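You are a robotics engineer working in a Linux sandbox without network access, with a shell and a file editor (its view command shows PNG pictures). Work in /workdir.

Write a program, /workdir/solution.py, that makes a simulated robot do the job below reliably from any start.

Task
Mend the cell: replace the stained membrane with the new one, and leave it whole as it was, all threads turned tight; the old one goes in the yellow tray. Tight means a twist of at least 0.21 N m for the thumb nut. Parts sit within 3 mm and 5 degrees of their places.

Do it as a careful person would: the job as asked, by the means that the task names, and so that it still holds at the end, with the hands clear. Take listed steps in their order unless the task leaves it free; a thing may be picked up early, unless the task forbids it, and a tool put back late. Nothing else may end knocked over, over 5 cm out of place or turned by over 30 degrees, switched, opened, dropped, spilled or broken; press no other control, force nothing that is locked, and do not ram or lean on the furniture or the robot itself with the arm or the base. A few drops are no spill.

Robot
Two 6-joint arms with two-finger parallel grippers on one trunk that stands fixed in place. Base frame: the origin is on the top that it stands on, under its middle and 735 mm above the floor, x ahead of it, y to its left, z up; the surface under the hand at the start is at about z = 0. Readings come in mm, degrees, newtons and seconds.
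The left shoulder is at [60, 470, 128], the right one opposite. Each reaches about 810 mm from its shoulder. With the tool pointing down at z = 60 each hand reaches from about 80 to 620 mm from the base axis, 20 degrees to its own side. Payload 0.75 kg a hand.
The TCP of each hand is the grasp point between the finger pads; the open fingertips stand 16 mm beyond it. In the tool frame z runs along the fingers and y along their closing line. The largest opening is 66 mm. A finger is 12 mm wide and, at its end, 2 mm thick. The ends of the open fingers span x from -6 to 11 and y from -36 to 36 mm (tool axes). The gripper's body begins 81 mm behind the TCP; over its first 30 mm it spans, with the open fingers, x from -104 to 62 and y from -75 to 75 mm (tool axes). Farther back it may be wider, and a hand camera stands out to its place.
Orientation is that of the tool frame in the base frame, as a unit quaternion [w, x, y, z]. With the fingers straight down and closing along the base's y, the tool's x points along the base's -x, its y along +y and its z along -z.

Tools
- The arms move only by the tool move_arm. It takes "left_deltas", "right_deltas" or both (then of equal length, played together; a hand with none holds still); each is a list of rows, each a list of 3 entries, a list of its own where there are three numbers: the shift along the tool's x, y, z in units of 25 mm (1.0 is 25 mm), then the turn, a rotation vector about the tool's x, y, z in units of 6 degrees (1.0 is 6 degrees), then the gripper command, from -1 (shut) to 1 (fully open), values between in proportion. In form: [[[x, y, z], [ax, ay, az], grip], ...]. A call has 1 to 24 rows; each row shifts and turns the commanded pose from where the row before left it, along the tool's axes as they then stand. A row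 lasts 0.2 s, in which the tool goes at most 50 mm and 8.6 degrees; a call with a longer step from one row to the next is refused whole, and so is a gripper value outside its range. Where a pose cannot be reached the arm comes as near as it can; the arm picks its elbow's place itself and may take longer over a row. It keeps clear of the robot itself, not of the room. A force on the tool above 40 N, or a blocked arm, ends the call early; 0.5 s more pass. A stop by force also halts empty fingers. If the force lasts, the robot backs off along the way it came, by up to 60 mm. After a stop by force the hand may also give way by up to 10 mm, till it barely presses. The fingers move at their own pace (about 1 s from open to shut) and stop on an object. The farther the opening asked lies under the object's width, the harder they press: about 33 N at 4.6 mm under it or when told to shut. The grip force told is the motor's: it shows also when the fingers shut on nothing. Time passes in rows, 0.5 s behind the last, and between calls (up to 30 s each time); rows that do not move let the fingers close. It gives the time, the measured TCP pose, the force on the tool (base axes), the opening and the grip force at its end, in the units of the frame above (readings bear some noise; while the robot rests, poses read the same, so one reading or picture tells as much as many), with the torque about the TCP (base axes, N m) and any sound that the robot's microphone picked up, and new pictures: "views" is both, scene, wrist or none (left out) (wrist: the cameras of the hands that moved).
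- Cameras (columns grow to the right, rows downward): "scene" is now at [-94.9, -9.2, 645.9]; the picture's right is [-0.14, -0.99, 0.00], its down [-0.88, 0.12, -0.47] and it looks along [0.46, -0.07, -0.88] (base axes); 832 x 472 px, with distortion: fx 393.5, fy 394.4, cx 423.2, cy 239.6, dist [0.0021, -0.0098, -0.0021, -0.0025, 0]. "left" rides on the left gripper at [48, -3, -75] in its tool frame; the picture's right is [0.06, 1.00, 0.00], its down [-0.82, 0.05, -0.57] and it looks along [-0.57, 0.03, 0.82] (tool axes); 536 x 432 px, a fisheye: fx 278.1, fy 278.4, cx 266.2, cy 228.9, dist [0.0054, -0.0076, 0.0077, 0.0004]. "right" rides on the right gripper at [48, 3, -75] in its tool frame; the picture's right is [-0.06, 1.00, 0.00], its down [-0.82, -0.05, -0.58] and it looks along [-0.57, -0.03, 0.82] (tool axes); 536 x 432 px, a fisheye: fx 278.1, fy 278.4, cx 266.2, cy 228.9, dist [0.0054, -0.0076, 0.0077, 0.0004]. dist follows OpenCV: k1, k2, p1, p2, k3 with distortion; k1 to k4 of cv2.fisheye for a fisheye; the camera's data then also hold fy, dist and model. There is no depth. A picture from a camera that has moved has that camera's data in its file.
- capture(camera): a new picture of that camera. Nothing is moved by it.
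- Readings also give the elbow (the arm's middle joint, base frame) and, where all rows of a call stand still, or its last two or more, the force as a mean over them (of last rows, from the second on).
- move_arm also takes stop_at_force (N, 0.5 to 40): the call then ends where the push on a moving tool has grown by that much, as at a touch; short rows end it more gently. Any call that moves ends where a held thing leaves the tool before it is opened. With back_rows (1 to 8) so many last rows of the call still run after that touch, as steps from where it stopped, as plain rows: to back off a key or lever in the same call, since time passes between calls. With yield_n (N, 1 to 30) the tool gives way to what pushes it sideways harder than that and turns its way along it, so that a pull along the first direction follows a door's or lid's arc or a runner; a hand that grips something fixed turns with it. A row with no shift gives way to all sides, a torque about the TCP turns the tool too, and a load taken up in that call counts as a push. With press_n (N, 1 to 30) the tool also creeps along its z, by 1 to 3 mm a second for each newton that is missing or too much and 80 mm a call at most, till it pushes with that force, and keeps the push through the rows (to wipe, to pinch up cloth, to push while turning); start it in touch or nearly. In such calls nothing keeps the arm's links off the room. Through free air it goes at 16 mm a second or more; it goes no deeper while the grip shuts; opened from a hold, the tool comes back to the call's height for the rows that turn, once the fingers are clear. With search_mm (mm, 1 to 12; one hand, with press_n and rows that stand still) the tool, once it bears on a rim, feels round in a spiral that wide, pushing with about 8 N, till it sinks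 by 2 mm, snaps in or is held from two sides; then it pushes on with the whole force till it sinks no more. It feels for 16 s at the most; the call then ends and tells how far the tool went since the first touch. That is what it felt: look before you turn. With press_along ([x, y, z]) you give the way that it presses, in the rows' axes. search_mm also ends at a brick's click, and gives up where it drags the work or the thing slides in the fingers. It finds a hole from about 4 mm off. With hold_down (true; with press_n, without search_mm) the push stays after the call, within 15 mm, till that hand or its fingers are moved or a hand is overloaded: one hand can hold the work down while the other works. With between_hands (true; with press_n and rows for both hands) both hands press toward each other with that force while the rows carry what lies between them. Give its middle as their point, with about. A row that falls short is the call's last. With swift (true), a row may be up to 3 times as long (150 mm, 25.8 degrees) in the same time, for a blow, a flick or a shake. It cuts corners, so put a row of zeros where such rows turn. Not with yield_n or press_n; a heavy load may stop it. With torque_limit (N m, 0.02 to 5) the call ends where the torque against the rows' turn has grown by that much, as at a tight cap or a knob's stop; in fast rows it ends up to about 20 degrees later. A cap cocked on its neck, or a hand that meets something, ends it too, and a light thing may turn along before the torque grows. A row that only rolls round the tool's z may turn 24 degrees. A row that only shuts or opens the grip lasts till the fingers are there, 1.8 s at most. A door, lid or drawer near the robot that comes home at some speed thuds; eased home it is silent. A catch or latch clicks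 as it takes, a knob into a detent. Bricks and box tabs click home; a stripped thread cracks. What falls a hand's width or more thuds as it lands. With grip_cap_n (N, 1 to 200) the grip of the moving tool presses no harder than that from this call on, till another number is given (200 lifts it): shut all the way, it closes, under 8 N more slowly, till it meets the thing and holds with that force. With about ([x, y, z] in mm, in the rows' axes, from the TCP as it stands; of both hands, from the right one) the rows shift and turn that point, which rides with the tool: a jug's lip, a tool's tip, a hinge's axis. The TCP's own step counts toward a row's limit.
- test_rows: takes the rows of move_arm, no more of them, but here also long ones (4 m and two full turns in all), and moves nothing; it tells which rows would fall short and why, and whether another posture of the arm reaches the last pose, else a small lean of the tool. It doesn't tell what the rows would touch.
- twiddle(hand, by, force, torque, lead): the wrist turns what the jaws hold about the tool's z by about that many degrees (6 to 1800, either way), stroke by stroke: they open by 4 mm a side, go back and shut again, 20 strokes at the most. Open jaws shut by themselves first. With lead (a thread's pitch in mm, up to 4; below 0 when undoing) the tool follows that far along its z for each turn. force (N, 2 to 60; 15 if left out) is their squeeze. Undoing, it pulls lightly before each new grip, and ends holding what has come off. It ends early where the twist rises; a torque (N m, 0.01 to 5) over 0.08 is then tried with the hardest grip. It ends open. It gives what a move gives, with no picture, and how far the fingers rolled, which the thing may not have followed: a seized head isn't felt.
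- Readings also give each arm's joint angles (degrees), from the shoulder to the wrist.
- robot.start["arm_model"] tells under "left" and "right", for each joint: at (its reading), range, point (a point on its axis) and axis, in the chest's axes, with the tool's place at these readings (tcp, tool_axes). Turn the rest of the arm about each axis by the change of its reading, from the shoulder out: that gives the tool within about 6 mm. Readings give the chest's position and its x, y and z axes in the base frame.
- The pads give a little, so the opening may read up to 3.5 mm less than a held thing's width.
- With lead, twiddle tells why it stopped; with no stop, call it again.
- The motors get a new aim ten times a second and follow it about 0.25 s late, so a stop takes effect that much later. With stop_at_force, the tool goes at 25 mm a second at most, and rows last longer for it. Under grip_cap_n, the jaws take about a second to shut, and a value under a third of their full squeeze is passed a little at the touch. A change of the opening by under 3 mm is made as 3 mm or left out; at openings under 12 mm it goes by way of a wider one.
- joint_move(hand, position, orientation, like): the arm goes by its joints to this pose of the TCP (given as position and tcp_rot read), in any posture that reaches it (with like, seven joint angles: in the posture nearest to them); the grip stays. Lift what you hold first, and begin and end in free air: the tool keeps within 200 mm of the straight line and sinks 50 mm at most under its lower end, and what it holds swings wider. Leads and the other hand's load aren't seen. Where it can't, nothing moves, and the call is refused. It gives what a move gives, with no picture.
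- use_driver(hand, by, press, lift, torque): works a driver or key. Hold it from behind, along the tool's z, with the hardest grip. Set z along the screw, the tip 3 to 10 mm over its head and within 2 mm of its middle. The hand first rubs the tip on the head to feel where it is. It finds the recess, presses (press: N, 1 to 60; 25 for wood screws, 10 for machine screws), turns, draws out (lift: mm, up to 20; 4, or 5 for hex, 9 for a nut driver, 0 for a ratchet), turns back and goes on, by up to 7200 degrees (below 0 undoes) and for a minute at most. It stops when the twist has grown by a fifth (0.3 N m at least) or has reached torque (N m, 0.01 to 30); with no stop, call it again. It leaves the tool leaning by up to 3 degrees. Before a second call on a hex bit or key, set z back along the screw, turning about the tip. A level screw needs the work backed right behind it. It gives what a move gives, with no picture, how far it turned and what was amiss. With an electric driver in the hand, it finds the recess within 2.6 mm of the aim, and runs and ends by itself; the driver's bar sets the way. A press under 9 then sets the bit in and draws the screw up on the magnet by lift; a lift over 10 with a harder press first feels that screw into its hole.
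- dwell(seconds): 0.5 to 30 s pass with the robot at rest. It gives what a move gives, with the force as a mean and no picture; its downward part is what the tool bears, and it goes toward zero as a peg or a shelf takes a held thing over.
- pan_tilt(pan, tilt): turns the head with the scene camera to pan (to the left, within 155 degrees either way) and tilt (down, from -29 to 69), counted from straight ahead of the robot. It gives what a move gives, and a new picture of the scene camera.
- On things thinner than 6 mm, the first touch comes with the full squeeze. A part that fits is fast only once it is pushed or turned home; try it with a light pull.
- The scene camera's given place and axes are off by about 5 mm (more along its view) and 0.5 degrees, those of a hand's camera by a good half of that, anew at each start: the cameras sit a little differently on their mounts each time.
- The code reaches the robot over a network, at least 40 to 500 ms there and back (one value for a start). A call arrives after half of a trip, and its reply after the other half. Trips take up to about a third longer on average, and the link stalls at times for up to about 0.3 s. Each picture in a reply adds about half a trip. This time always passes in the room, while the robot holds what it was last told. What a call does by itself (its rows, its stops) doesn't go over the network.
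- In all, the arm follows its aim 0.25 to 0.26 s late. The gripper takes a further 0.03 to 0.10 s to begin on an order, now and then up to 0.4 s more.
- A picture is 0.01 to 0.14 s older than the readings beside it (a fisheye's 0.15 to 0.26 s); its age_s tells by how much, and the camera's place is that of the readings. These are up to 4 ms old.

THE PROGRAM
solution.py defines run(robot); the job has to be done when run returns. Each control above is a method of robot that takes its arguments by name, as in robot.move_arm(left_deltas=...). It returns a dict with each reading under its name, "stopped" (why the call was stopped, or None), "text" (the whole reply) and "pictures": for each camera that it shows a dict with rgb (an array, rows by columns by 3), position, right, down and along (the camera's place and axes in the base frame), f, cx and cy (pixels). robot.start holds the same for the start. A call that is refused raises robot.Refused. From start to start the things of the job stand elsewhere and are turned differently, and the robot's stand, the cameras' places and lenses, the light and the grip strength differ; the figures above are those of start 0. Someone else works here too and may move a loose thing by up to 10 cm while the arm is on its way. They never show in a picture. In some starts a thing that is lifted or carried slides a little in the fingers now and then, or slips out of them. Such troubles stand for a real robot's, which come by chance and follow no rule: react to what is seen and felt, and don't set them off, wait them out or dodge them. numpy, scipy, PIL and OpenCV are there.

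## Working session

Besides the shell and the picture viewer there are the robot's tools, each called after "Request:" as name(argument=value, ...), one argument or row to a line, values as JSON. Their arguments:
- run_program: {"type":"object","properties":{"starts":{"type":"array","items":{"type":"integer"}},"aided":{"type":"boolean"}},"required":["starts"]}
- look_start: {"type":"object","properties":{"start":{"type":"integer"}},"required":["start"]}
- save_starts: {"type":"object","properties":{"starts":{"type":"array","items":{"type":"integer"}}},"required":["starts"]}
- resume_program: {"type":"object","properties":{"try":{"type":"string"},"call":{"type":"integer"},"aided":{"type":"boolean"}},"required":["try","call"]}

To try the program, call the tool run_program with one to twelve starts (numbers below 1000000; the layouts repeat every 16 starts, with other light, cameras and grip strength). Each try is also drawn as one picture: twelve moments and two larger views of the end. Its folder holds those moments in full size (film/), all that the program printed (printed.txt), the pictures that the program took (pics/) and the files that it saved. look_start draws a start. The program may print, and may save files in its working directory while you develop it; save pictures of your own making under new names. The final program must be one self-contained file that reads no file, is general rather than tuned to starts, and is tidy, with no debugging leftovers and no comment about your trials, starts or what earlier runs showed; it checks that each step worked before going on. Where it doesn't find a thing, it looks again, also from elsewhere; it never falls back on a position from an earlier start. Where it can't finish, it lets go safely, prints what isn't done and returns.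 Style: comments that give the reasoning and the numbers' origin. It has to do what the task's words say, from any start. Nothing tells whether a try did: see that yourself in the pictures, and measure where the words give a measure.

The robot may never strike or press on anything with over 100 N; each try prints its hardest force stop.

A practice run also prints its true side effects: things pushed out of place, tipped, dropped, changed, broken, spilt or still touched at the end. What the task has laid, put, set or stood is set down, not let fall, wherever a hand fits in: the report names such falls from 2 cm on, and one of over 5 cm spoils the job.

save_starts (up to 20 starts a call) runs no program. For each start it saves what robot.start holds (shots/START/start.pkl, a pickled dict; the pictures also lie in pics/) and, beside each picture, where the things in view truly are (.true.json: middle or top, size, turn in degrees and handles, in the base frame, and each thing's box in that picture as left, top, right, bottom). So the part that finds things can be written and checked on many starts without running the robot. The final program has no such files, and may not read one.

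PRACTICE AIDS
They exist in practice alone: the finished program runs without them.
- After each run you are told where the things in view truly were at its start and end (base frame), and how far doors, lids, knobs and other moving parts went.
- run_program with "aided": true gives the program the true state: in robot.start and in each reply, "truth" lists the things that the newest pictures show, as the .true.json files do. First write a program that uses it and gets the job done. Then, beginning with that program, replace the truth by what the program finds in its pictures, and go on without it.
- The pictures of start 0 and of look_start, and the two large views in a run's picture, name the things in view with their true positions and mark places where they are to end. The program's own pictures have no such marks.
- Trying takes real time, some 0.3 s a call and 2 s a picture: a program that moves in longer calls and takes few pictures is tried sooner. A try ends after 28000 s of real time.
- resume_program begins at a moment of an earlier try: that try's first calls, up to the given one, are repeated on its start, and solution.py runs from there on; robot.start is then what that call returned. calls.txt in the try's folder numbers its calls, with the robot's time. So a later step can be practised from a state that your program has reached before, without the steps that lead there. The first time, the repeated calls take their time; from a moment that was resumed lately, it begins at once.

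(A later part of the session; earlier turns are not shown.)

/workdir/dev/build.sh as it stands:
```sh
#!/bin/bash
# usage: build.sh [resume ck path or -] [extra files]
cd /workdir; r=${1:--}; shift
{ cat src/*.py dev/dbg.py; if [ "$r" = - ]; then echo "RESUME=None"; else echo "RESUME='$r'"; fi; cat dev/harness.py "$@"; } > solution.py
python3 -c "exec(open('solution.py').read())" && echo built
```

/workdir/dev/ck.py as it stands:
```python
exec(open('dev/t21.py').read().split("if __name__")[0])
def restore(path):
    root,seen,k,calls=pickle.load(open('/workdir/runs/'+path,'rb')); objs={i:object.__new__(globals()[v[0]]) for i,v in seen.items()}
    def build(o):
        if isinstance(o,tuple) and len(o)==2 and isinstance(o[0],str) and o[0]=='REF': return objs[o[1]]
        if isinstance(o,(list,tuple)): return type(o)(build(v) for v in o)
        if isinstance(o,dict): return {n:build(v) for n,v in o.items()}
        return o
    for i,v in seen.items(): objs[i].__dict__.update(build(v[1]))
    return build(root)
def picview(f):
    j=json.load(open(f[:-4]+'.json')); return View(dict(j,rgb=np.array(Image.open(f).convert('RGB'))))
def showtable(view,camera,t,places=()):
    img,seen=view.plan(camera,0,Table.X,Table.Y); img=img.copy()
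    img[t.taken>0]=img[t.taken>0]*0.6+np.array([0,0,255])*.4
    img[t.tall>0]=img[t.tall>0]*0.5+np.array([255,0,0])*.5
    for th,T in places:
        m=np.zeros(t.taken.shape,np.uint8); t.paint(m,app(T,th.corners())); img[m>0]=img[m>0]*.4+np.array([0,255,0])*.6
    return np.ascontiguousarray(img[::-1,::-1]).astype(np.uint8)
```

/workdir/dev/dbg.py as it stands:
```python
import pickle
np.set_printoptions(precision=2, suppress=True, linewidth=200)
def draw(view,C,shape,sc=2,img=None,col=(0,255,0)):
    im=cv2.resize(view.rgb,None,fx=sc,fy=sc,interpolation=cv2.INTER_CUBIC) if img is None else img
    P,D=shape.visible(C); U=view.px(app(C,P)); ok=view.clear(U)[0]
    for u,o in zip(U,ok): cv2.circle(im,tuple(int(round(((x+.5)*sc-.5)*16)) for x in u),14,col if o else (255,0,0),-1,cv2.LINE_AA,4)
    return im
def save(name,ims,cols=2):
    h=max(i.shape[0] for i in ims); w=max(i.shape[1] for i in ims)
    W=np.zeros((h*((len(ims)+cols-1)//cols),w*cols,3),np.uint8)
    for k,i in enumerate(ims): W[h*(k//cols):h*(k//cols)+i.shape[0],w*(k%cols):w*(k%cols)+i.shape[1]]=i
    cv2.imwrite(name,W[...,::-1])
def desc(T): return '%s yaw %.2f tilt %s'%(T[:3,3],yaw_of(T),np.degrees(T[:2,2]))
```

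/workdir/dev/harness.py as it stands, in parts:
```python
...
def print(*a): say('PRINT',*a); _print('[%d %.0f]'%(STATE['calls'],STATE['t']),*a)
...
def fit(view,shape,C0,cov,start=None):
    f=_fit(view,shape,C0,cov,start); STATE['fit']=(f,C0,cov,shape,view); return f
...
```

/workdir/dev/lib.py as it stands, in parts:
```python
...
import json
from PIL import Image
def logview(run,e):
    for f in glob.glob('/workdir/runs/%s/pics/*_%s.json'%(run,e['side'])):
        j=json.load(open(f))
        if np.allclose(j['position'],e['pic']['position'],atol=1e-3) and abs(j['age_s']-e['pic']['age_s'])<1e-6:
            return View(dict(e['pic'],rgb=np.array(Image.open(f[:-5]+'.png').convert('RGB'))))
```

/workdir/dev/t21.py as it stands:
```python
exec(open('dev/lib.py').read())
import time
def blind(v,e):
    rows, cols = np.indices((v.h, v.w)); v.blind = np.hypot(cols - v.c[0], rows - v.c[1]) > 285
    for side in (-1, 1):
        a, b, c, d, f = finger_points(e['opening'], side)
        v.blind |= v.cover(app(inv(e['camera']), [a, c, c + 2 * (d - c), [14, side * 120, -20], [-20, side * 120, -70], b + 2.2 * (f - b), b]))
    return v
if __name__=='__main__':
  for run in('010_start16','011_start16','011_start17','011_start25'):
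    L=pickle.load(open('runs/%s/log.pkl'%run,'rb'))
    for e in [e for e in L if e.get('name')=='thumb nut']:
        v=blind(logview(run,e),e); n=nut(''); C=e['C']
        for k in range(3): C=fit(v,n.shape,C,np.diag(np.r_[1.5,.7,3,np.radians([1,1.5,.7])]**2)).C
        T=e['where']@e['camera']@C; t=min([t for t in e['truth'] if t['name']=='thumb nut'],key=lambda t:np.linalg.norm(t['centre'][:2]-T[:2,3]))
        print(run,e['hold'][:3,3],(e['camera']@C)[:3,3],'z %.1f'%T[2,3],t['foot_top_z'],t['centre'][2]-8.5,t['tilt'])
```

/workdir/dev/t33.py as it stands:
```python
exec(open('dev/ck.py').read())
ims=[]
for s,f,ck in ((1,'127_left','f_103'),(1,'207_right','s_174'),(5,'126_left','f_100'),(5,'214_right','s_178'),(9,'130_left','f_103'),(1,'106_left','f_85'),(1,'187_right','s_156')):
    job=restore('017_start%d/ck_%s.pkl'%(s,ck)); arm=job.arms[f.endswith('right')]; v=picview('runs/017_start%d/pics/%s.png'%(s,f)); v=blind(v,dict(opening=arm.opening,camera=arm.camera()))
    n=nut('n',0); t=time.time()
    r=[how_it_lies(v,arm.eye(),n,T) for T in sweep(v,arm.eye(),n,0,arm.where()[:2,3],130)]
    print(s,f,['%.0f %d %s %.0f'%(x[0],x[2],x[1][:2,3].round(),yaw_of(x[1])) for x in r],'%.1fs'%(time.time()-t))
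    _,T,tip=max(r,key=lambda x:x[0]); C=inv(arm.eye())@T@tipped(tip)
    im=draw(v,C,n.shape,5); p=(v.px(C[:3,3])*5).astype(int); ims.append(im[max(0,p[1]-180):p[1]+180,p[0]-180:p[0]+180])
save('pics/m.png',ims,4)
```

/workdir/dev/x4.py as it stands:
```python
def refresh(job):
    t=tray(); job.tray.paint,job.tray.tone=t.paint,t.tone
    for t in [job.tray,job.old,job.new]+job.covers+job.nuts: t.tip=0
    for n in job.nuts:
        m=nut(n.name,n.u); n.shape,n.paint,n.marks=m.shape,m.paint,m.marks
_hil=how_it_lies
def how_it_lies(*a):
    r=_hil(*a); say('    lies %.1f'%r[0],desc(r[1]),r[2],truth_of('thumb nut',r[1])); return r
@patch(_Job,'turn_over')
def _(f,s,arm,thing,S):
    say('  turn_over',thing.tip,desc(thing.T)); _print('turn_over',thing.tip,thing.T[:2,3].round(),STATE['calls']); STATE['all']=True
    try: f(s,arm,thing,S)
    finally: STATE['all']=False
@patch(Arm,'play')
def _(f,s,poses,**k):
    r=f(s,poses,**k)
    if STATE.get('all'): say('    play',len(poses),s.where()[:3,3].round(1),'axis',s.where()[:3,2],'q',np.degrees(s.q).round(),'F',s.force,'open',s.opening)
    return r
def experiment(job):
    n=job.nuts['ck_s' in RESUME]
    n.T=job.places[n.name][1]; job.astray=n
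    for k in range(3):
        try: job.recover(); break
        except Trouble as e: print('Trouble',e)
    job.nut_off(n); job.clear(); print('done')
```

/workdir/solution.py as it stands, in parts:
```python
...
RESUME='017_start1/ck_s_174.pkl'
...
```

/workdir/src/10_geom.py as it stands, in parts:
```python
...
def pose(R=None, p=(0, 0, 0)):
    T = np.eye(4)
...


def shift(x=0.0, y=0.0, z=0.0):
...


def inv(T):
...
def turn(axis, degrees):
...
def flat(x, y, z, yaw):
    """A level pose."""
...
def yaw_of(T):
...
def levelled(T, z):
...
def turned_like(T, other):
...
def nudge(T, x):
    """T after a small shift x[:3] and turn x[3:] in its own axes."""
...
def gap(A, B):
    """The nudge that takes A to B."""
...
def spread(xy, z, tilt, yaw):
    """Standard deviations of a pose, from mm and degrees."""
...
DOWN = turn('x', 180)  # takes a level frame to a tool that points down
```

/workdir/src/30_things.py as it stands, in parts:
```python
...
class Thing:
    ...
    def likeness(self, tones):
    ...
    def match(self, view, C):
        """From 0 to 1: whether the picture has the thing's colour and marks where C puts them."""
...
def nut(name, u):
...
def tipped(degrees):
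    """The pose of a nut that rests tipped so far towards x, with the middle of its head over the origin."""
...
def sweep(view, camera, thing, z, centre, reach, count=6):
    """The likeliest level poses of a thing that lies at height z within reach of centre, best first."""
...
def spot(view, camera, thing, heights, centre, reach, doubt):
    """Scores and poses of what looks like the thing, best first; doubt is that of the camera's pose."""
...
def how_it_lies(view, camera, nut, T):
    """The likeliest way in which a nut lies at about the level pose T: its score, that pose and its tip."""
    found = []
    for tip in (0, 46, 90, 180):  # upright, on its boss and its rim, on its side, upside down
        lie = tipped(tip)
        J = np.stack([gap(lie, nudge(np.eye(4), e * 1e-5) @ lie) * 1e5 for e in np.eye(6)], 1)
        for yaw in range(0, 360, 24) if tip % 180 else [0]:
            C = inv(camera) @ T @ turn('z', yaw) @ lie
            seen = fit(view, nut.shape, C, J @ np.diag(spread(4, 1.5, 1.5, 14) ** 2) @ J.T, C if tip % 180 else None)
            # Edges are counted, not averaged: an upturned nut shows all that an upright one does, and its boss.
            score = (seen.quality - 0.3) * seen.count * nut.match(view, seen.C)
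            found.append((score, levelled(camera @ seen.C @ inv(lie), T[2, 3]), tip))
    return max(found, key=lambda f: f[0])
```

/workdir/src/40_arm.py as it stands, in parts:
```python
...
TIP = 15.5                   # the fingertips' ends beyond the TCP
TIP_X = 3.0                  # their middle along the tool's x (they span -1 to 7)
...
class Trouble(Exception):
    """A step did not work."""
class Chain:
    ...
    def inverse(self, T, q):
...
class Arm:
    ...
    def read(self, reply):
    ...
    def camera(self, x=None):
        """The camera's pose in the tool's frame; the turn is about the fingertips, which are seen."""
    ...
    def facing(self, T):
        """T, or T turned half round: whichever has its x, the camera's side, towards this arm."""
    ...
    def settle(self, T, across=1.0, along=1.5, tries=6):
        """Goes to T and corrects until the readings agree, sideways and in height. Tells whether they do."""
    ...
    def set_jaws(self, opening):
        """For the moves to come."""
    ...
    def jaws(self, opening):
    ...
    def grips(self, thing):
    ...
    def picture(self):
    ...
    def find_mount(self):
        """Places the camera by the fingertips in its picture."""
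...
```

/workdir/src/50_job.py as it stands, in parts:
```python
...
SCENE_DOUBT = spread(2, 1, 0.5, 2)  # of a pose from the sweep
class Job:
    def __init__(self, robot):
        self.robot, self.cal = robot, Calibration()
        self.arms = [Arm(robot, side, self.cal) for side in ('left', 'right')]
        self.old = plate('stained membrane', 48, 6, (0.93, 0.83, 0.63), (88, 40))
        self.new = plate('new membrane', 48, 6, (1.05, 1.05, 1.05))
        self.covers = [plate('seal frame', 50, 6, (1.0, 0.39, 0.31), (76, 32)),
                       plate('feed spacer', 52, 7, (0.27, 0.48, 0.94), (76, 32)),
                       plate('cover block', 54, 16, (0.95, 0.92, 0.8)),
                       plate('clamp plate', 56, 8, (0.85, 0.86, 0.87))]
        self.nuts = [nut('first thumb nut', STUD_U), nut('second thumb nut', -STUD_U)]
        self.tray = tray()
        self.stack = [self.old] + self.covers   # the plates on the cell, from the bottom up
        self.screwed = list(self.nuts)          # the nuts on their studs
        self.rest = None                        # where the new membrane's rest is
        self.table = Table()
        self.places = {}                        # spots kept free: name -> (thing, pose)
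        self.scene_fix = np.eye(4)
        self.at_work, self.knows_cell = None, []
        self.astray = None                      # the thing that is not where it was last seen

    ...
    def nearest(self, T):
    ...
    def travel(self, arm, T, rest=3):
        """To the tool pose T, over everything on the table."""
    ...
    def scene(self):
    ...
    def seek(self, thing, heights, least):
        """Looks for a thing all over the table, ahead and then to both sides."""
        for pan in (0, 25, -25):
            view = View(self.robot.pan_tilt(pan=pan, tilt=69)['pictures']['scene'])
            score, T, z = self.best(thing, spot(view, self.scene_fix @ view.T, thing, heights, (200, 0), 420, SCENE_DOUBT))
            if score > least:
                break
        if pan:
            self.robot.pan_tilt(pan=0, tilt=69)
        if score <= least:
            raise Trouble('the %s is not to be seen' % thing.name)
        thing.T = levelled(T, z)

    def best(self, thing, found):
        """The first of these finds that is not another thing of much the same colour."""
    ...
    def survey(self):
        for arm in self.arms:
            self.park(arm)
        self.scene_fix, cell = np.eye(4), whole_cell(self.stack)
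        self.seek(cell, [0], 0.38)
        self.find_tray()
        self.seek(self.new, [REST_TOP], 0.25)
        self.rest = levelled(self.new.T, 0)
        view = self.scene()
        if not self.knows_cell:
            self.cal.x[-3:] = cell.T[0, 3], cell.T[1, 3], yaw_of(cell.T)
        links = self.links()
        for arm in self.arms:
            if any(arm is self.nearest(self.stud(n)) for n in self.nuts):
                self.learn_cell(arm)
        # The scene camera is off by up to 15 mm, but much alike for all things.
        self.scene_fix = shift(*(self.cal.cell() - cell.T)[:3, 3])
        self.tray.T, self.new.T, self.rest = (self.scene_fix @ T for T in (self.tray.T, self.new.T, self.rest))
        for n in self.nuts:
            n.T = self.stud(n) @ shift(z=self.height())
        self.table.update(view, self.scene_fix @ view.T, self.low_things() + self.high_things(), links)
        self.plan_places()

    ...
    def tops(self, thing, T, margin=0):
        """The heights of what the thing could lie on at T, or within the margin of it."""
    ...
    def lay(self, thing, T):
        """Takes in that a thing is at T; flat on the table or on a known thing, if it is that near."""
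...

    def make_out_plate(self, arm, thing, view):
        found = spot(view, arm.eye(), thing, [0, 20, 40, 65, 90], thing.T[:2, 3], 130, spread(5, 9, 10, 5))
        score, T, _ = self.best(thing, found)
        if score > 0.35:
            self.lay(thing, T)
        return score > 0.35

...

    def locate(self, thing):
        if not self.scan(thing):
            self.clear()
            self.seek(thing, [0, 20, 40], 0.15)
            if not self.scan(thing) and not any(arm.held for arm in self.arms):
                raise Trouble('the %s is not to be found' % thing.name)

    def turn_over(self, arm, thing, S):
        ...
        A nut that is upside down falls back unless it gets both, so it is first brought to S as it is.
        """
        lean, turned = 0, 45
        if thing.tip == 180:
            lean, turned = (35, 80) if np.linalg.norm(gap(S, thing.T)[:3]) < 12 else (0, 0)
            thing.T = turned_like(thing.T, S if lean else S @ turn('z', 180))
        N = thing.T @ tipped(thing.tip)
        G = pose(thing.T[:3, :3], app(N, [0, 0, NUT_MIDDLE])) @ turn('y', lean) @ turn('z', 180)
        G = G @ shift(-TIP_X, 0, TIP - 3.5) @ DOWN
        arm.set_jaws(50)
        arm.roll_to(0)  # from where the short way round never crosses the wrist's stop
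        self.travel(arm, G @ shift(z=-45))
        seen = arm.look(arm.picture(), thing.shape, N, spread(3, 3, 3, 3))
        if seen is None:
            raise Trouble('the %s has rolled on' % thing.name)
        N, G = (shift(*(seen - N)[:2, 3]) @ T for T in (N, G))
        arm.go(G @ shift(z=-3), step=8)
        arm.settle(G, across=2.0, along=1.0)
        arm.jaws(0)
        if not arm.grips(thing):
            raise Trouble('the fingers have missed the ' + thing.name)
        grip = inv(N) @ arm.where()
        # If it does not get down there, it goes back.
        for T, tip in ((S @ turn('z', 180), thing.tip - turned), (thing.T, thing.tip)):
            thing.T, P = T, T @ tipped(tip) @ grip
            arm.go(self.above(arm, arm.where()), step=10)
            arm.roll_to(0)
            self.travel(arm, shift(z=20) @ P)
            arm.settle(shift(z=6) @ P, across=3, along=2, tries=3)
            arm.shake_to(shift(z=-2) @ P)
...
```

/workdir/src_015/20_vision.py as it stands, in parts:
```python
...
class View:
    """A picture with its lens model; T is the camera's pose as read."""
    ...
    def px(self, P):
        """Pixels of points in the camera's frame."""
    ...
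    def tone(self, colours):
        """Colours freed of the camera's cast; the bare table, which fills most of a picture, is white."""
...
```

View /workdir/pics/m.png

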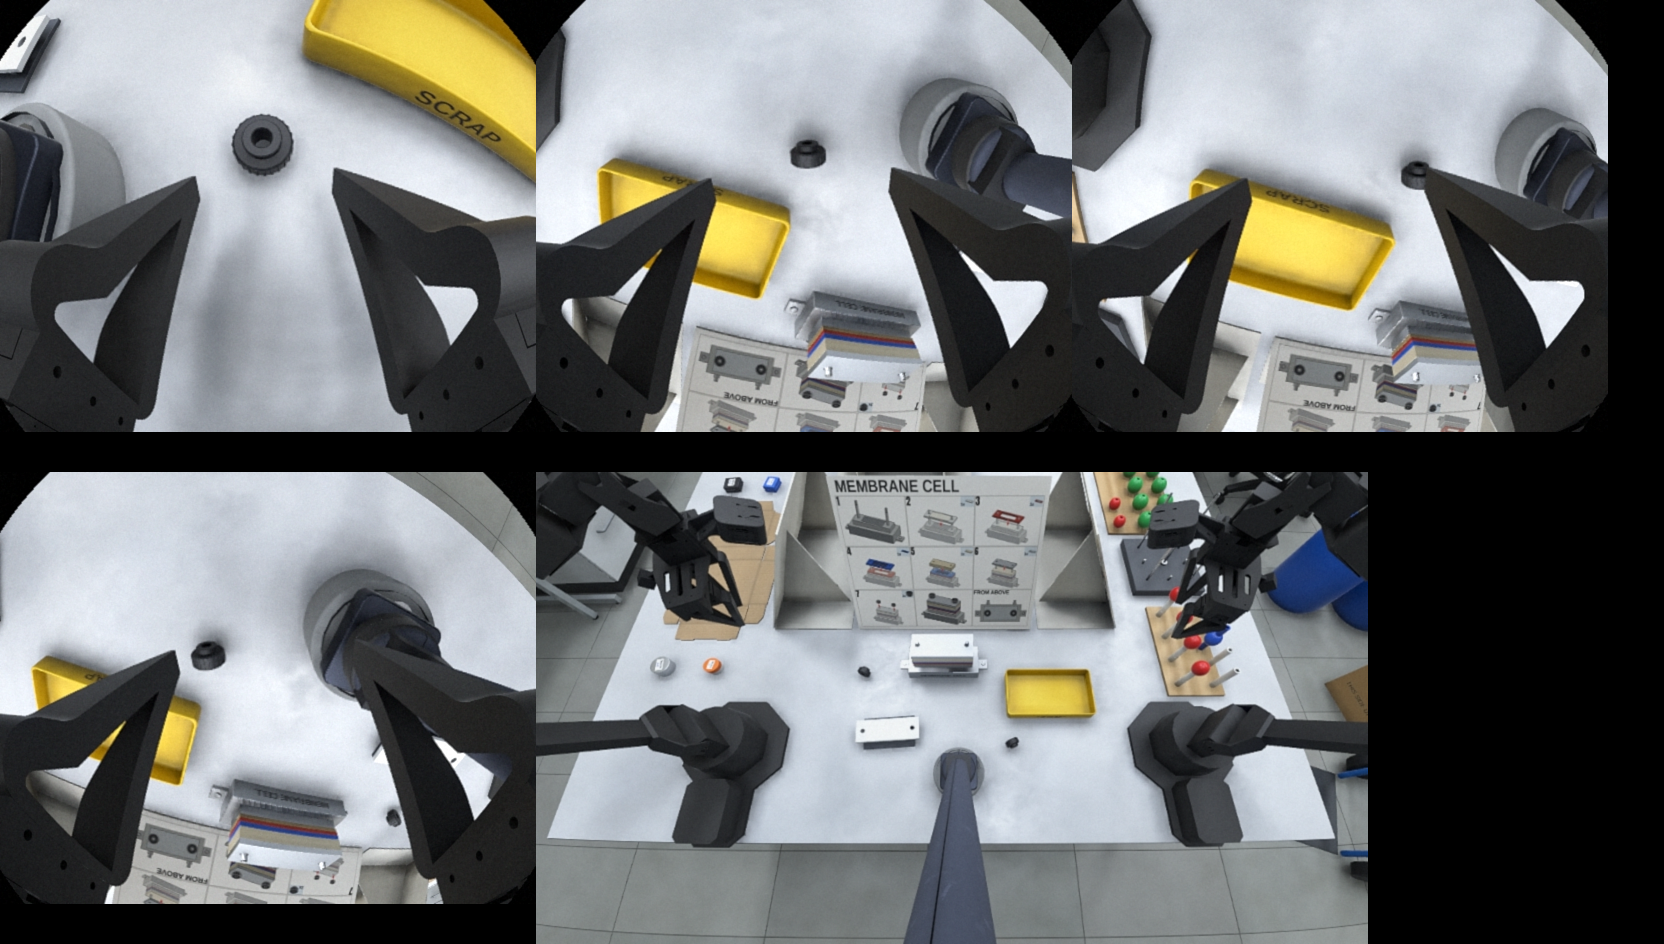

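```bash
cd /workdir; cat > dev/t36.py <<'EOF'
exec(open('dev/ck.py').read())
job=restore('017_start1/ck_s_174.pkl'); arm=job.arms[1]
def eye_of(f):
    v=picview(f); j=json.load(open(f[:-4]+'.json'))
    reading=v.T@inv(picview('runs/023_start1/pics/214_right.png').T)@R0
    arm.q=arm.chain.inverse(reading,np.radians([88,-11,116,1,74,0])); return blind(v,dict(opening=66,camera=arm.camera())),arm.eye()
# mount as read
v0=picview('runs/017_start1/pics/207_right.png'); M=inv(arm.reading)@v0.T
R0=picview('runs/023_start1/pics/214_right.png').T@inv(M)
n=nut('n',0); ims=[]
for f in ('243','245','247'):
    v,eye=eye_of('runs/023_start1/pics/%s_right.png'%f)
    print(f,[T[:2,3].round() for T in sweep(v,eye,n,0,(65,-113),130,4)])
    for yaw in (-66+90,-66-90):
        C=inv(eye)@flat(66,-113,0,yaw)@tipped(90)
        lie=tipped(90); J=np.stack([gap(lie, nudge(np.eye(4), e * 1e-5) @ lie) * 1e5 for e in np.eye(6)], 1)
        s=fit(v,n.shape,C,J@np.diag(spread(4,1.5,1.5,14)**2)@J.T)
        print('  ',yaw,'q %.2f n %d m %.2f'%(s.quality,s.count,n.match(v,s.C)),desc(eye@s.C@inv(lie)))
        im=draw(v,s.C,n.shape,7); p=(v.px(s.C[:3,3])*7).astype(int); ims.append(im[max(0,p[1]-180):p[1]+180,p[0]-180:p[0]+180])
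save('pics/m.png',ims,3)
v=picview('runs/023_start1/pics/250_scene.png')
print([(T[:2,3].round()) for T in sweep(v,job.scene_fix@v.T,n,0,(200,0),420,20)])
print([('%.2f'%s,T[:2,3].round(),z) for s,T,z in spot(v,job.scene_fix@v.T,n,[0,20,40],(200,0),420,SCENE_DOUBT)])
EOF
python3 dev/t36.py
```

```text
243 [array([  65., -111.]), array([-33., -11.]), array([-31.,   1.]), array([-21., -11.])]
   24 q 0.63 n 69 m 0.66 [  70.06 -113.18   -0.28] yaw 24.12 tilt [-0.27 -0.19]
   -156 q 0.55 n 66 m 0.68 [  69.59 -113.36    0.27] yaw -154.93 tilt [1.   0.39]
245 [array([  63., -121.]), array([19., -3.]), array([-17.,  -3.]), array([-31.,   1.])]
   24 q 0.60 n 49 m 0.83 [  69.99 -113.99   -0.31] yaw 22.48 tilt [-1.17 -0.6 ]
   -156 q 0.49 n 42 m 0.67 [  67.66 -114.82   -0.22] yaw -142.04 tilt [ 0.05 -0.08]
247 [array([  65., -111.]), array([-23., -17.]), array([-7., -9.]), array([-23.,  -5.])]
   24 q 0.65 n 70 m 0.74 [  70.78 -113.14   -0.28] yaw 25.94 tilt [-1.21 -0.65]
   -156 q 0.53 n 64 m 0.71 [  70.66 -113.2     0.13] yaw -155.30 tilt [-0.55 -0.33]
[array([ 428., -364.]), array([396., -70.]), array([ 396., -134.]), array([434.,  10.]), array([448.,  66.]), array([240.,  14.]), array([234., 210.]), array([456., 126.]), array([242., -14.]), array([  68., -110.]), array([236.,  30.]), array([ 364., -366.]), array([-106., -412.]), array([ -26., -412.]), array([396., -50.]), array([372.,   8.]), array([ 426., -352.]), array([ 396., -156.]), array([398.,  12.]), array([  84., -408.])]
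[('0.31', array([ 393., -139.]), 0), ('0.29', array([431.,   9.]), 0), ('0.29', array([ 377., -134.]), 20), ('0.26', array([414.,   9.]), 20), ('0.25', array([396.,  10.]), 40), ('0.25', array([393., -67.]), 0), ('0.25', array([ 361., -129.]), 40), ('0.24', array([377., -65.]), 20), ('0.23', array([361., -63.]), 40), ('0.22', array([446.,  65.]), 0), ('0.19', array([217.,  15.]), 40), ('0.18', array([228.,  15.]), 20), ('0.18', array([240.,  15.]), 0), ('0.15', array([ 430., -365.]), 0), ('0.15', array([397., 400.]), 40), ('0.15', array([ 392., -339.]), 40), ('0.15', array([415., 415.]), 20), ('0.13', array([ 410., -351.]), 20)]
```

View /workdir/pics/m.png

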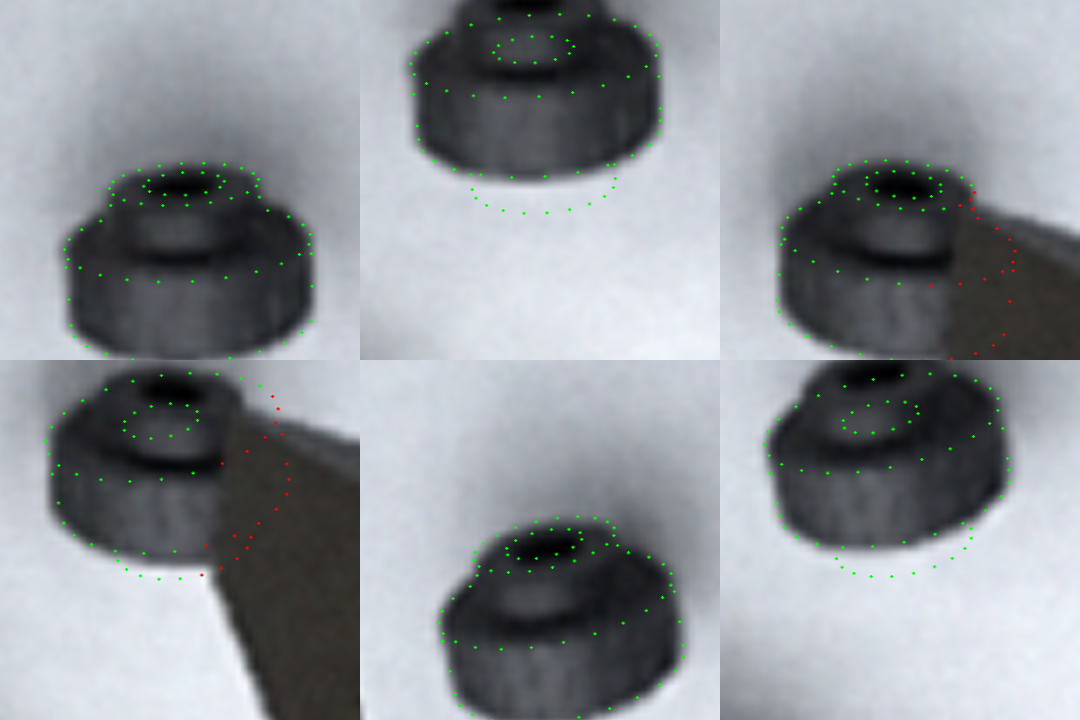

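```bash
cd /workdir; python3 - <<'EOF'
p='src/30_things.py'; s=open(p).read()
old=s[s.index("        for yaw in range(0, 360, 24) if tip % 180 else [0]:"):s.index("            # Edges are counted")]
new='''        for yaw in range(0, 360, 45) if tip % 180 else [0]:
            C = inv(camera) @ T @ turn('z', yaw) @ lie
            seen = fit(view, nut.shape, C, J @ np.diag(spread(4, 1.5, 1.5, 15) ** 2) @ J.T)
'''
s=s.replace(old,new); open(p,'w').write(s)
EOF
cat >> dev/t36.py <<'EOF'
print(sorted(glob.glob('runs/017_start1/pics/*scene.png')))
first=picview(sorted(glob.glob('runs/017_start1/pics/*scene.png'))[4])
for lim in (0.3,):
    v.blind=cv2.dilate((n.likeness(first.tone(first.img))>lim).astype(np.uint8),np.ones((7,7)))>0
    print([('%.2f'%s,T[:2,3].round(),z) for s,T,z in spot(v,job.scene_fix@v.T,n,[0],(200,0),420,SCENE_DOUBT)])
im=v.rgb.copy(); im[v.blind]=(255,0,0); save('pics/m.png',[first.rgb,im],2)
for f in ('243','245','247','256'):
    v,eye=eye_of('runs/023_start1/pics/%s_right.png'%f); t=time.time()
    r=[how_it_lies(v,eye,n,T) for T in sweep(v,eye,n,0,(65,-113) if f<'250' else (392,-138),130,4)]
    print(f,['%.0f %d %s %.0f'%(x[0],x[2],x[1][:2,3].round(),yaw_of(x[1])) for x in r],'%.1fs'%(time.time()-t))
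EOF
python3 dev/t36.py | tail -6; sed -i "s/130)\]/130,4)]/" dev/t33.py; cp pics/m.png pics/m2.png; python3 dev/t33.py
```

```text
['runs/017_start1/pics/000_scene.png', 'runs/017_start1/pics/004_scene.png', 'runs/017_start1/pics/005_scene.png', 'runs/017_start1/pics/006_scene.png', 'runs/017_start1/pics/007_scene.png', 'runs/017_start1/pics/102_scene.png', 'runs/017_start1/pics/183_scene.png']
[('0.31', array([  72., -111.]), 0), ('0.25', array([235., 213.]), 0), ('0.22', array([  61., -110.]), 0), ('0.21', array([234., 218.]), 0), ('0.12', array([224., 206.]), 0), ('0.06', array([  72., -122.]), 0)]
243 ['16 90 [  70. -113.] 22', '6 90 [-34.  -7.] -163', '10 90 [-47.   1.] 16', '6 46 [-13.  -8.] 88'] 11.4s
245 ['13 46 [  70. -114.] 3', '3 46 [14.  4.] 86', '5 46 [-25. -12.] 79', '10 90 [-46.   3.] 10'] 12.5s
247 ['18 90 [  71. -113.] 26', '5 90 [-25.  -8.] -179', '7 90 [-25.  -7.] -178', '8 90 [-25.  -4.] -178'] 12.3s
256 ['10 90 [391. -63.] 100', '2 90 [ 397. -137.] 53', '7 46 [462. -47.] -3', '7 46 [458. -33.] -17'] 12.9s
1 127_left ['3 46 [263. 132.] 130', '25 90 [234. 218.] 158', '25 90 [234. 217.] 158', '4 46 [240. 107.] -100'] 12.9s
1 207_right ['25 180 [  87. -103.] 0', '24 180 [  86. -103.] 0', '24 180 [  87. -103.] 0', '24 180 [  87. -103.] 0'] 11.5s
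5 126_left ['14 46 [203.  73.] 125', '3 46 [256.  78.] -140', '1 90 [ 87. 146.] -45', '13 46 [203.  73.] 126'] 11.4s
5 214_right ['25 0 [128.  -4.] -0', '24 0 [128.  -5.] -0', '23 0 [128.  -6.] -0', '24 0 [128.  -5.] -0'] 9.8s
9 130_left ['21 180 [341. 201.] 0', '5 90 [310. 123.] -63', '5 46 [312. 137.] -100', '21 180 [341. 201.] 0'] 9.3s
1 106_left ['19 0 [247. 216.] 0', '3 46 [259. 130.] 61', '4 46 [262. 134.] -102', '4 46 [261. 132.] 8'] 8.8s
1 187_right ['19 0 [  71. -140.] 0', '19 0 [  71. -140.] 0', '19 0 [  71. -140.] 0', '19 0 [  71. -140.] 0'] 8.1s
```

View /workdir/pics/m2.png

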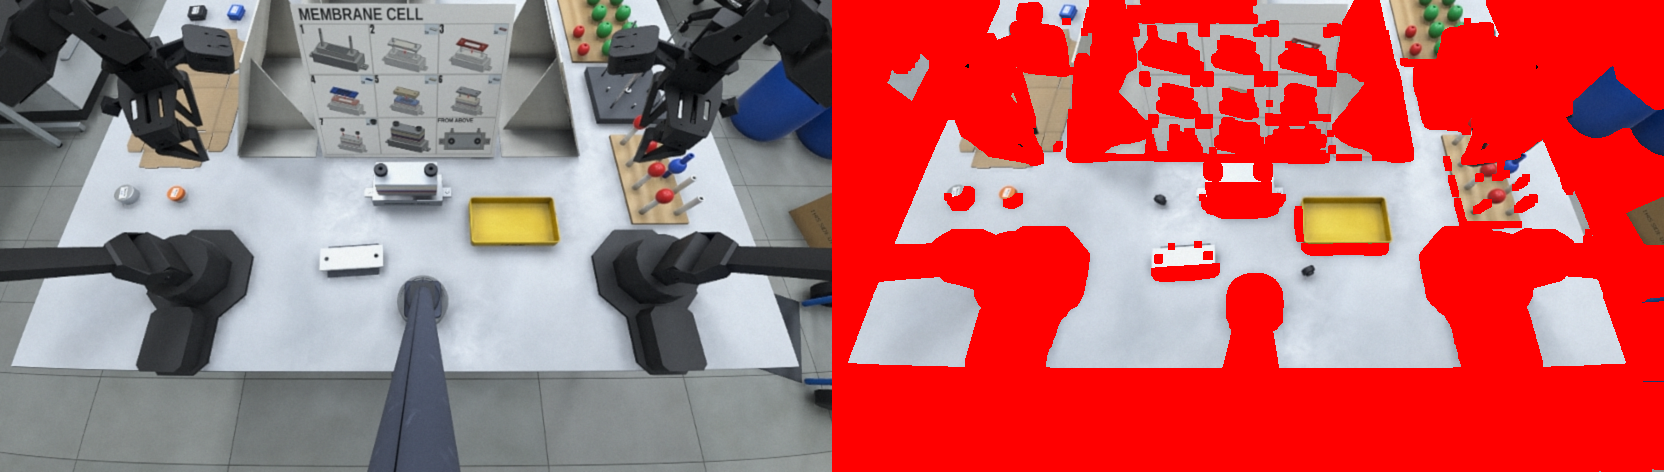

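```bash
cd /workdir; python3 - <<'EOF'
p='src/50_job.py'; s=open(p).read()
s=s.replace('''        for pan in (0, 25, -25):
            view = View(self.robot.pan_tilt(pan=pan, tilt=69)['pictures']['scene'])
            score, T, z = self.best(thing, spot(view, self.scene_fix @ view.T, thing, heights, (200, 0), 420, SCENE_DOUBT))
''','''        for pan in [0] if thing.round else [0, 25, -25]:
            view = View(self.robot.pan_tilt(pan=pan, tilt=69)['pictures']['scene'])
            if thing.round:  # a nut is so small that only a new dark spot can be trusted
                view.blind = self.dark
            found = spot(view, self.scene_fix @ view.T, thing, heights, (200, 0), 420, SCENE_DOUBT)
            score, T, z = self.best(thing, found)
''')
s=s.replace("        thing.T = levelled(T, z)\n\n    def best(","        thing.T = levelled(turned_like(T, thing.T) if thing.round else T, z)\n\n    def best(")
s=s.replace('''        view = self.scene()
        if not self.knows_cell:
''','''        view = self.scene()
        self.dark = cv2.dilate(np.uint8(self.nuts[0].likeness(view.tone(view.img)) > 0.3), np.ones((7, 7))) > 0
        if not self.knows_cell:
''')
s=s.replace('''        self.scene_fix = np.eye(4)
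        self.at_work''','''        self.scene_fix = np.eye(4)
        self.dark = None                        # the pixels that are dark in the first picture of the scene
        self.at_work''')
old=s[s.index("    def make_out_plate("):s.index("    def locate(")]
new='''    def glance(self, arm, thing, T):
        """Whether the thing, fallen in any way, is to be seen with the hand at the level pose T."""
        self.travel(arm, T @ DOWN)
        arm.mounted = arm.mounted or arm.find_mount()
        view, centre = arm.picture(), thing.T[:2, 3]
        if not thing.round:
            score, T, _ = self.best(thing, spot(view, arm.eye(), thing, [0, 20, 40, 65, 90], centre, 130,
                                                spread(5, 9, 10, 5)))
            if score > 0.35:
                self.lay(thing, T)
            return score > 0.35
        found = [how_it_lies(view, arm.eye(), thing, T) for z in self.tops(thing, thing.T, 130)
                 for T in sweep(view, arm.eye(), thing, z, centre, 130, 4) if z in self.tops(thing, T)]
        score, T, tip = self.best(thing, sorted(found, key=lambda f: -f[0]))
        if score > 13:  # a nut scores about 20, other dark things up to 10
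            thing.T, thing.tip = T if tip % 180 else turned_like(T, thing.T), tip
        return score > 13

    def scan(self, thing):
        """Looks for a thing with a hand's camera, from several sides."""
        arm = self.nearest(thing.T)
        if arm.held:
            return False
        arm.set_jaws(66)
        near = arm.facing(levelled(thing.T, 0))
        for u, v in ((30, 0), (50, 60), (50, -60)):
            if self.glance(arm, thing, near @ shift(u, v, 150)):
                # How a nut lies is sure only where no finger hides a part of it.
                if not thing.round or self.glance(arm, thing, pose(near[:3, :3], thing.T[:3, 3]) @ shift(25, 0, 130)):
                    return True
        return False

'''
s=s.replace(old,new)
s=s.replace("G = G @ shift(-TIP_X, 0, TIP - 3.5) @ DOWN","G = G @ shift(-TIP_X, 0, TIP - 2.5) @ DOWN")
s=s.replace("        arm.settle(G, across=2.0, along=1.0)\n        arm.jaws(0)\n        if not arm.grips(thing):\n            raise Trouble('the fingers have missed the ' + thing.name)\n        grip","        arm.settle(G, across=2.0, along=1.2, tries=4)\n        arm.jaws(0)\n        if not arm.grips(thing):\n            raise Trouble('the fingers have missed the ' + thing.name)\n        grip")
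open(p,'w').write(s)
p='dev/x4.py'; s=open(p).read()
s=s.replace("    for n in job.nuts:\n","""    from PIL import Image
    import glob
    rgb=np.array(Image.open(sorted(glob.glob('/workdir/runs/%s/pics/*scene.png'%RESUME.split('/')[0]))[4]).convert('RGB'))
    view=View(dict(rgb=rgb,right=[1,0,0],down=[0,1,0],along=[0,0,1],position=[0,0,0],f=1,cx=0,cy=0))
    job.dark=cv2.dilate(np.uint8(job.nuts[0].likeness(view.tone(view.img))>0.3),np.ones((7,7)))>0
    for n in job.nuts:
""")
open(p,'w').write(s)
EOF
dev/build.sh 017_start1/ck_s_174.pkl dev/x4.py
```

```text
built
```

Request:
resume_program(
  try="017_start1",
  call=174,
  aided=true,
)

```text
start 1: the program ran to its end; ended at 593 s after 80 calls; force stops 0; side effects: none; picture: runs/024_start1/film.png
truly, at the start (base frame, mm): new membrane middle [93.0, 150.0, 21.0], turned -86.0 degrees; seal frame middle [260.0, 35.0, 51.0], turned -90.0 degrees; feed spacer middle [260.0, 35.0, 57.0], turned -90.0 degrees; cover block middle [260.0, 35.0, 69.0], turned -90.0 degrees; clamp plate middle [260.0, 35.0, 81.0], turned -90.0 degrees; thumb nut middle [260.0, 87.0, 93.0], turned -90.0 degrees; thumb nut middle [260.0, -17.0, 93.0], turned -90.0 degrees; stained membrane middle [260.0, 35.0, 45.0], turned -90.0 degrees; yellow tray inside top [180.0, -200.0, 4.0], turned -90.0 degrees; cell leaflet middle [454.0, 35.0, 133.0], turned -90.0 degrees; tray middle [180.0, -200.0, 14.0], turned -90.0 degrees; membrane rest middle [93.0, 150.0, 9.0], turned -86.0 degrees; model leaflet middle [570.0, -291.0, 133.0], turned 0.0 degrees; box leaflet middle [570.0, 361.0, 133.0], turned -180.0 degrees; oxygen stem middle [332.0, -500.0, 53.0], turned 90.0 degrees; oxygen stem middle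 [395.0, -500.0, 53.0], turned 90.0 degrees
truly, at the end (base frame, mm): new membrane middle [93.0, 150.0, 21.0], turned -86.0 degrees; seal frame middle [260.0, 35.0, 51.0], turned -90.0 degrees; feed spacer middle [260.0, 35.0, 57.0], turned -90.0 degrees; cover block middle [260.0, 35.0, 69.0], turned -90.0 degrees; clamp plate middle [260.0, 35.0, 81.0], turned -90.0 degrees; thumb nut middle [236.0, 216.0, 14.0], turned -113.0 degrees; thumb nut middle [68.0, -141.0, 9.0], turned 56.0 degrees; stained membrane middle [260.0, 35.0, 45.0], turned -90.0 degrees; yellow tray inside top [180.0, -200.0, 4.0], turned -90.0 degrees; oxygen stem middle [205.0, -500.0, 53.0], turned 90.0 degrees; oxygen stem middle [268.0, -500.0, 53.0], turned 90.0 degrees; tray middle [180.0, -200.0, 14.0], turned -90.0 degrees; oxygen stem middle [332.0, -500.0, 53.0], turned 90.0 degrees; oxygen stem middle [395.0, -500.0, 53.0], turned 90.0 degrees; spacer tube middle [202.0, -580.0, 44.0], turned 0.0 degrees; membrane rest middle [93.0, 150.0, 9.0], turned -86.0 degrees
truly, parts that move: brown sample box right front ear turns from 90 (shut) to 0 (open) degrees: -0 at the start, -0 to -0 on the way, -0 at the end; brown sample box inner wall turns from 90 (shut) to 0 (open) degrees: 0 at the start, 0 to 0 on the way, 0 at the end
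turn_over 180 [  70. -108.] 180
turn_over 46 [  75. -120.] 198
turn_over 46 [  75. -115.] 215
[254 593] done
```

```bash
cd /workdir; d=$(ls -d runs/* | tail -1); echo $d; grep -v "lies [0-9]\.\|lies -\|roll\|play" $d/log.txt | cut -c1-140 | head -60
```

```text
runs/024_start1
[174 0] RECOVER after 
[175 356]   jaws 48.3 -> 48.9 0.0 at [  69.  -163.4  119.3] F [ 0.  -0.2  0.2] Mz 0.01
[178 359]     lies 21.0 [  69.6  -108.47    0.  ] yaw 0.02 tilt [0. 0.] 180 true [68.0, -107.0] z0.0 yaw 84.0 tilt 180
[178 359]     lies 21.2 [  69.55 -108.81    0.  ] yaw 0.03 tilt [0. 0.] 180 true [68.0, -107.0] z0.0 yaw 84.0 tilt 180
[180 369]     lies 22.9 [  69.9 -108.1    0. ] yaw 0.03 tilt [0. 0.] 180 true [68.0, -107.0] z0.0 yaw 84.0 tilt 180
[180 369]   turn_over 180 [  69.9 -108.1    0. ] yaw 90.19 tilt [0. 0.]
[184 385]   look thing OK q 0.72 n 72 chi 1 [ 0.6  1.8 -1.5] [-0.4  1.2 -0. ] [  71.  -109.3   18.5]
[186 391]   settle True 1 err [-0.7 -0.5 -1.1] [-0.3  0.4  0.2] trim [-3.1 -0.1  2.1] [ 0.1  0.7 -0.1]
[187 392]   jaws 0 -> 26.4 33.1 at [  63.5 -113.6   15.4] F [-0.1 -2.3  0.2] Mz -0.06
[191 405]   settle True 1 err [-0.8  0.8  1.2] [0.  0.4 0.1] trim [-3.1 -0.1  2.1] [ 0.1  0.7 -0.1]
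[193 409]   jaws 50 -> 50.4 0.1 at [  68.8 -120.    24.5] F [ 0.9 -1.6 -0.4] Mz 0.07
[196 414]     lies 17.4 [  73.69 -119.73    0.  ] yaw 21.55 tilt [0. 0.] 90 true [70.0, -120.0] z-6.0 yaw -67.0 tilt 90
[196 414]     lies 17.2 [  73.74 -119.73    0.  ] yaw 22.04 tilt [0. 0.] 90 true [70.0, -120.0] z-6.0 yaw -67.0 tilt 90
[198 427]     lies 15.9 [  74.36 -119.84    0.  ] yaw 22.99 tilt [0. 0.] 46 true [70.0, -120.0] z-6.0 yaw -67.0 tilt 90
[198 427]     lies 16.0 [  74.52 -119.9     0.  ] yaw 21.25 tilt [0. 0.] 46 true [70.0, -120.0] z-6.0 yaw -67.0 tilt 90
[198 427]     lies 16.3 [  74.53 -119.88    0.  ] yaw 23.13 tilt [0. 0.] 46 true [70.0, -120.0] z-6.0 yaw -67.0 tilt 90
[198 427]   turn_over 46 [  74.53 -119.88    0.  ] yaw 23.13 tilt [0. 0.]
[201 444]   look thing OK q 0.51 n 62 chi 0 [-0.2 -0.6 -0.2] [-1.   0.6 -0. ] [  66.9 -123.7    6.1]
[203 450]   settle True 1 err [0.1 0.2 0.6] [-0.2  0.1  0.1] trim [-3.1 -0.1  2.1] [ 0.1  0.7 -0.1]
[204 451]   jaws 0 -> 26.7 32.8 at [  77.2 -119.9   26.6] F [-0.2 -0.2  0.5] Mz -0.02
[208 462]   settle True 1 err [-0.8 -1.2 -0.8] [-0.3  0.4  0.1] trim [-3.1 -0.1  2.1] [ 0.1  0.7 -0.1]
[210 467]   jaws 50 -> 49.8 0.1 at [  70.4 -118.9   25.7] F [ 0.4 -0.1  1.1] Mz 0.09
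[213 472]     lies 24.3 [  74.94 -115.21    0.  ] yaw 19.06 tilt [0. 0.] 46 true [71.0, -115.0] z-8.0 yaw -26.0 tilt 48
[215 485]     lies 22.6 [  75.05 -115.09    0.  ] yaw 19.03 tilt [0. 0.] 46 true [71.0, -115.0] z-8.0 yaw -26.0 tilt 48
[215 485]     lies 10.2 [-51.27   6.68   0.  ] yaw 18.04 tilt [0. 0.] 90 true [71.0, -115.0] z-8.0 yaw -26.0 tilt 48
[215 485]   turn_over 46 [  75.05 -115.09    0.  ] yaw 19.03 tilt [0. 0.]
[218 502]   look thing OK q 0.69 n 62 chi 0 [ 0.6 -0.7 -0.8] [-0.3  0.8 -0. ] [  67.3 -118.4    5.1]
[220 507]   settle True 1 err [0.1 1.1 0.1] [0.1 0.2 0.1] trim [-3.1 -0.1  2.1] [ 0.1  0.7 -0.1]
[221 509]   jaws 0 -> 26.4 33.2 at [  77.8 -115.6   27.2] F [ 0.4 -0.4 -1. ] Mz 0.05
[225 520]   settle True 1 err [-1.1  0.4 -1.3] [-0.2  0.6  0.2] trim [-3.1 -0.1  2.1] [ 0.1  0.7 -0.1]
[227 524]   jaws 50 -> 50.4 0.0 at [  70.6 -120.6   23.3] F [-0.7 -0.9  1.2] Mz -0.03
[230 529]     lies 18.6 [  73.91 -116.22    0.  ] yaw 0.01 tilt [0. 0.] 0 true [73.0, -115.0] z0.0 yaw -11.0 tilt 0
[232 542]     lies 18.1 [  74.4  -116.67    0.  ] yaw 0.01 tilt [0. 0.] 0 true [73.0, -115.0] z0.0 yaw -11.0 tilt 0
[234 554]   spot second thumb nut 0.63 (0.10) [  74.3 -116.3    0.1] yaw 0.0 z 0 true [73.0, -115.0] z0.0 yaw -11.0 tilt 0
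[234 554]   look thing OK q 0.84 n 51 chi 0 [-0.1  0.  -0. ] [-0. -0.  0.] [  74.2 -116.3   -0. ]
[236 558]   look thing OK q 0.83 n 51 chi 0 [ 0.1 -0.7  0. ] [-0.   0.1  0. ] [  74.6 -116.9    0. ]
[238 560]   look thing OK q 0.75 n 51 chi 1 [ 0.1 -0.  -0.1] [ 0.   0.3 -0. ] [  74.7 -116.9   -0. ]
[240 566]   settle True 1 err [-0.1  0.9  0.2] [0.1 0.2 0.1] trim [-3.1 -0.1  2.1] [ 0.1  0.7 -0.1]
[241 567]   jaws 0 -> 26.4 32.9 at [  74.7 -117.7   22.5] F [-1.3 -0.6  0.5] Mz -0.1
[243 569]   measure second thumb nut OK q 0.73 m 0.00 [ 0.   0.1 -0. ] [-0.2 -1.7  0. ] at [  76.  -117.    37.5] true [74.0, -116.0] z37.0 
[244 569]   room second thumb nut [  70. -142.] 90
[246 576]   measure second thumb nut OK q 0.73 m 0.00 [ 0.  0. -0.] [-0.5 -0.  -0. ] at [  67.8 -145.2   35. ] true [66.0, -144.0] z35.0 yaw
[248 581]   settle True 1 err [-0.4 -0.4 -1.1] [-0.2  0.3 -0.1] trim [-3.1 -0.1  2.1] [ 0.1  0.7 -0.1]
[249 584]   lower 1 [0.7 0.3 0.3] [ 0.3  0.1 -0.1] F [-0.8 -1.9 -1.3]
[251 586]   jaws 38 -> 38.4 0.1 at [  71.1 -143.5   22.9] F [ 0.4  3.7 -2.3] Mz 0.11
[253 589]   look thing OK q 0.83 n 50 chi 0 [-0.3 -0.1 -0.1] [-0.  -0.1 -0. ] [  70.2 -142.4   -0.1]
[254 593] PRINT done
```

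```bash
cd /workdir; cat >> dev/x4.py <<'EOF'
EOF
dev/build.sh 017_start5/ck_f_100.pkl dev/x4.py
```

```text
built
```

Request:
resume_program(
  try="017_start5",
  call=100,
  aided=true,
)

```text
start 5: the program ran to its end; ended at 437 s after 61 calls; force stops 3, the hardest at 56 N; side effects: none; picture: runs/025_start5/film.png
truly, at the start (base frame, mm): new membrane middle [84.0, 194.0, 21.0], turned -127.0 degrees; seal frame middle [260.0, -15.0, 51.0], turned -90.0 degrees; feed spacer middle [260.0, -15.0, 57.0], turned -90.0 degrees; cover block middle [260.0, -15.0, 69.0], turned -90.0 degrees; clamp plate middle [260.0, -15.0, 81.0], turned -90.0 degrees; thumb nut middle [260.0, 37.0, 93.0], turned -90.0 degrees; thumb nut middle [260.0, -67.0, 93.0], turned -90.0 degrees; stained membrane middle [260.0, -15.0, 45.0], turned -90.0 degrees; yellow tray inside top [180.0, -250.0, 4.0], turned -90.0 degrees; cell leaflet middle [424.0, -14.0, 133.0], turned -92.0 degrees; tray middle [180.0, -250.0, 14.0], turned -90.0 degrees; model leaflet middle [570.0, -341.0, 133.0], turned 0.0 degrees; membrane rest middle [84.0, 194.0, 9.0], turned -127.0 degrees; oxygen stem middle [332.0, -550.0, 53.0], turned 90.0 degrees; oxygen stem middle [395.0, -550.0, 53.0], turned 90.0 degrees; oxygen stem middle [268.0, -550.0, 53.0], turned 90.0 degrees
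truly, at the end (base frame, mm): new membrane middle [84.0, 194.0, 21.0], turned -127.0 degrees; seal frame middle [260.0, -15.0, 51.0], turned -90.0 degrees; feed spacer middle [260.0, -15.0, 57.0], turned -90.0 degrees; cover block middle [260.0, -15.0, 69.0], turned -90.0 degrees; clamp plate middle [260.0, -15.0, 81.0], turned -90.0 degrees; thumb nut middle [190.0, 119.0, 9.0], turned -11.0 degrees; thumb nut middle [260.0, -67.0, 93.0], turned -90.0 degrees; stained membrane middle [260.0, -15.0, 45.0], turned -90.0 degrees; yellow tray inside top [180.0, -250.0, 4.0], turned -90.0 degrees; tray middle [180.0, -250.0, 14.0], turned -90.0 degrees; oxygen stem middle [205.0, -550.0, 53.0], turned 90.0 degrees; oxygen stem middle [268.0, -550.0, 53.0], turned 90.0 degrees; membrane rest middle [84.0, 194.0, 9.0], turned -127.0 degrees; desiccant pot middle [250.0, 520.0, 10.0], turned 175.0 degrees; oxygen stem middle [332.0, -550.0, 53.0], turned 90.0 degrees; brown sample box right front ear middle [406.0, 464.0, 2.0], turned to -0.0 degrees (shut 90.0, open 0.0)
truly, parts that move: brown sample box right front ear turns from 90 (shut) to 0 (open) degrees: -0 at the start, -0 to -0 on the way, -0 at the end; brown sample box inner wall turns from 90 (shut) to 0 (open) degrees: 0 at the start, 0 to 0 on the way, 0 at the end; brown sample box wall top turns from 90 (shut) to 0 (open) degrees: -0 at the start, -0 to -0 on the way, -0 at the end
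turn_over 180 [204.  70.] 106
[110 285] Trouble stopped in row 2 (left hand): the force on the tool passed its limit at 55 N (the readings are from after the stop); the commanded pose is now the measured one
turn_over 180 [204.  70.] 116
[120 327] Trouble stopped in row 2 (left hand): the force on the tool passed its limit at 56 N (the readings are from after the stop); the commanded pose is now the measured one
turn_over 180 [204.  70.] 126
[130 367] Trouble stopped in row 2 (left hand): the force on the tool passed its limit at 53 N (the readings are from after the stop); the commanded pose is now the measured one
[161 437] done
```

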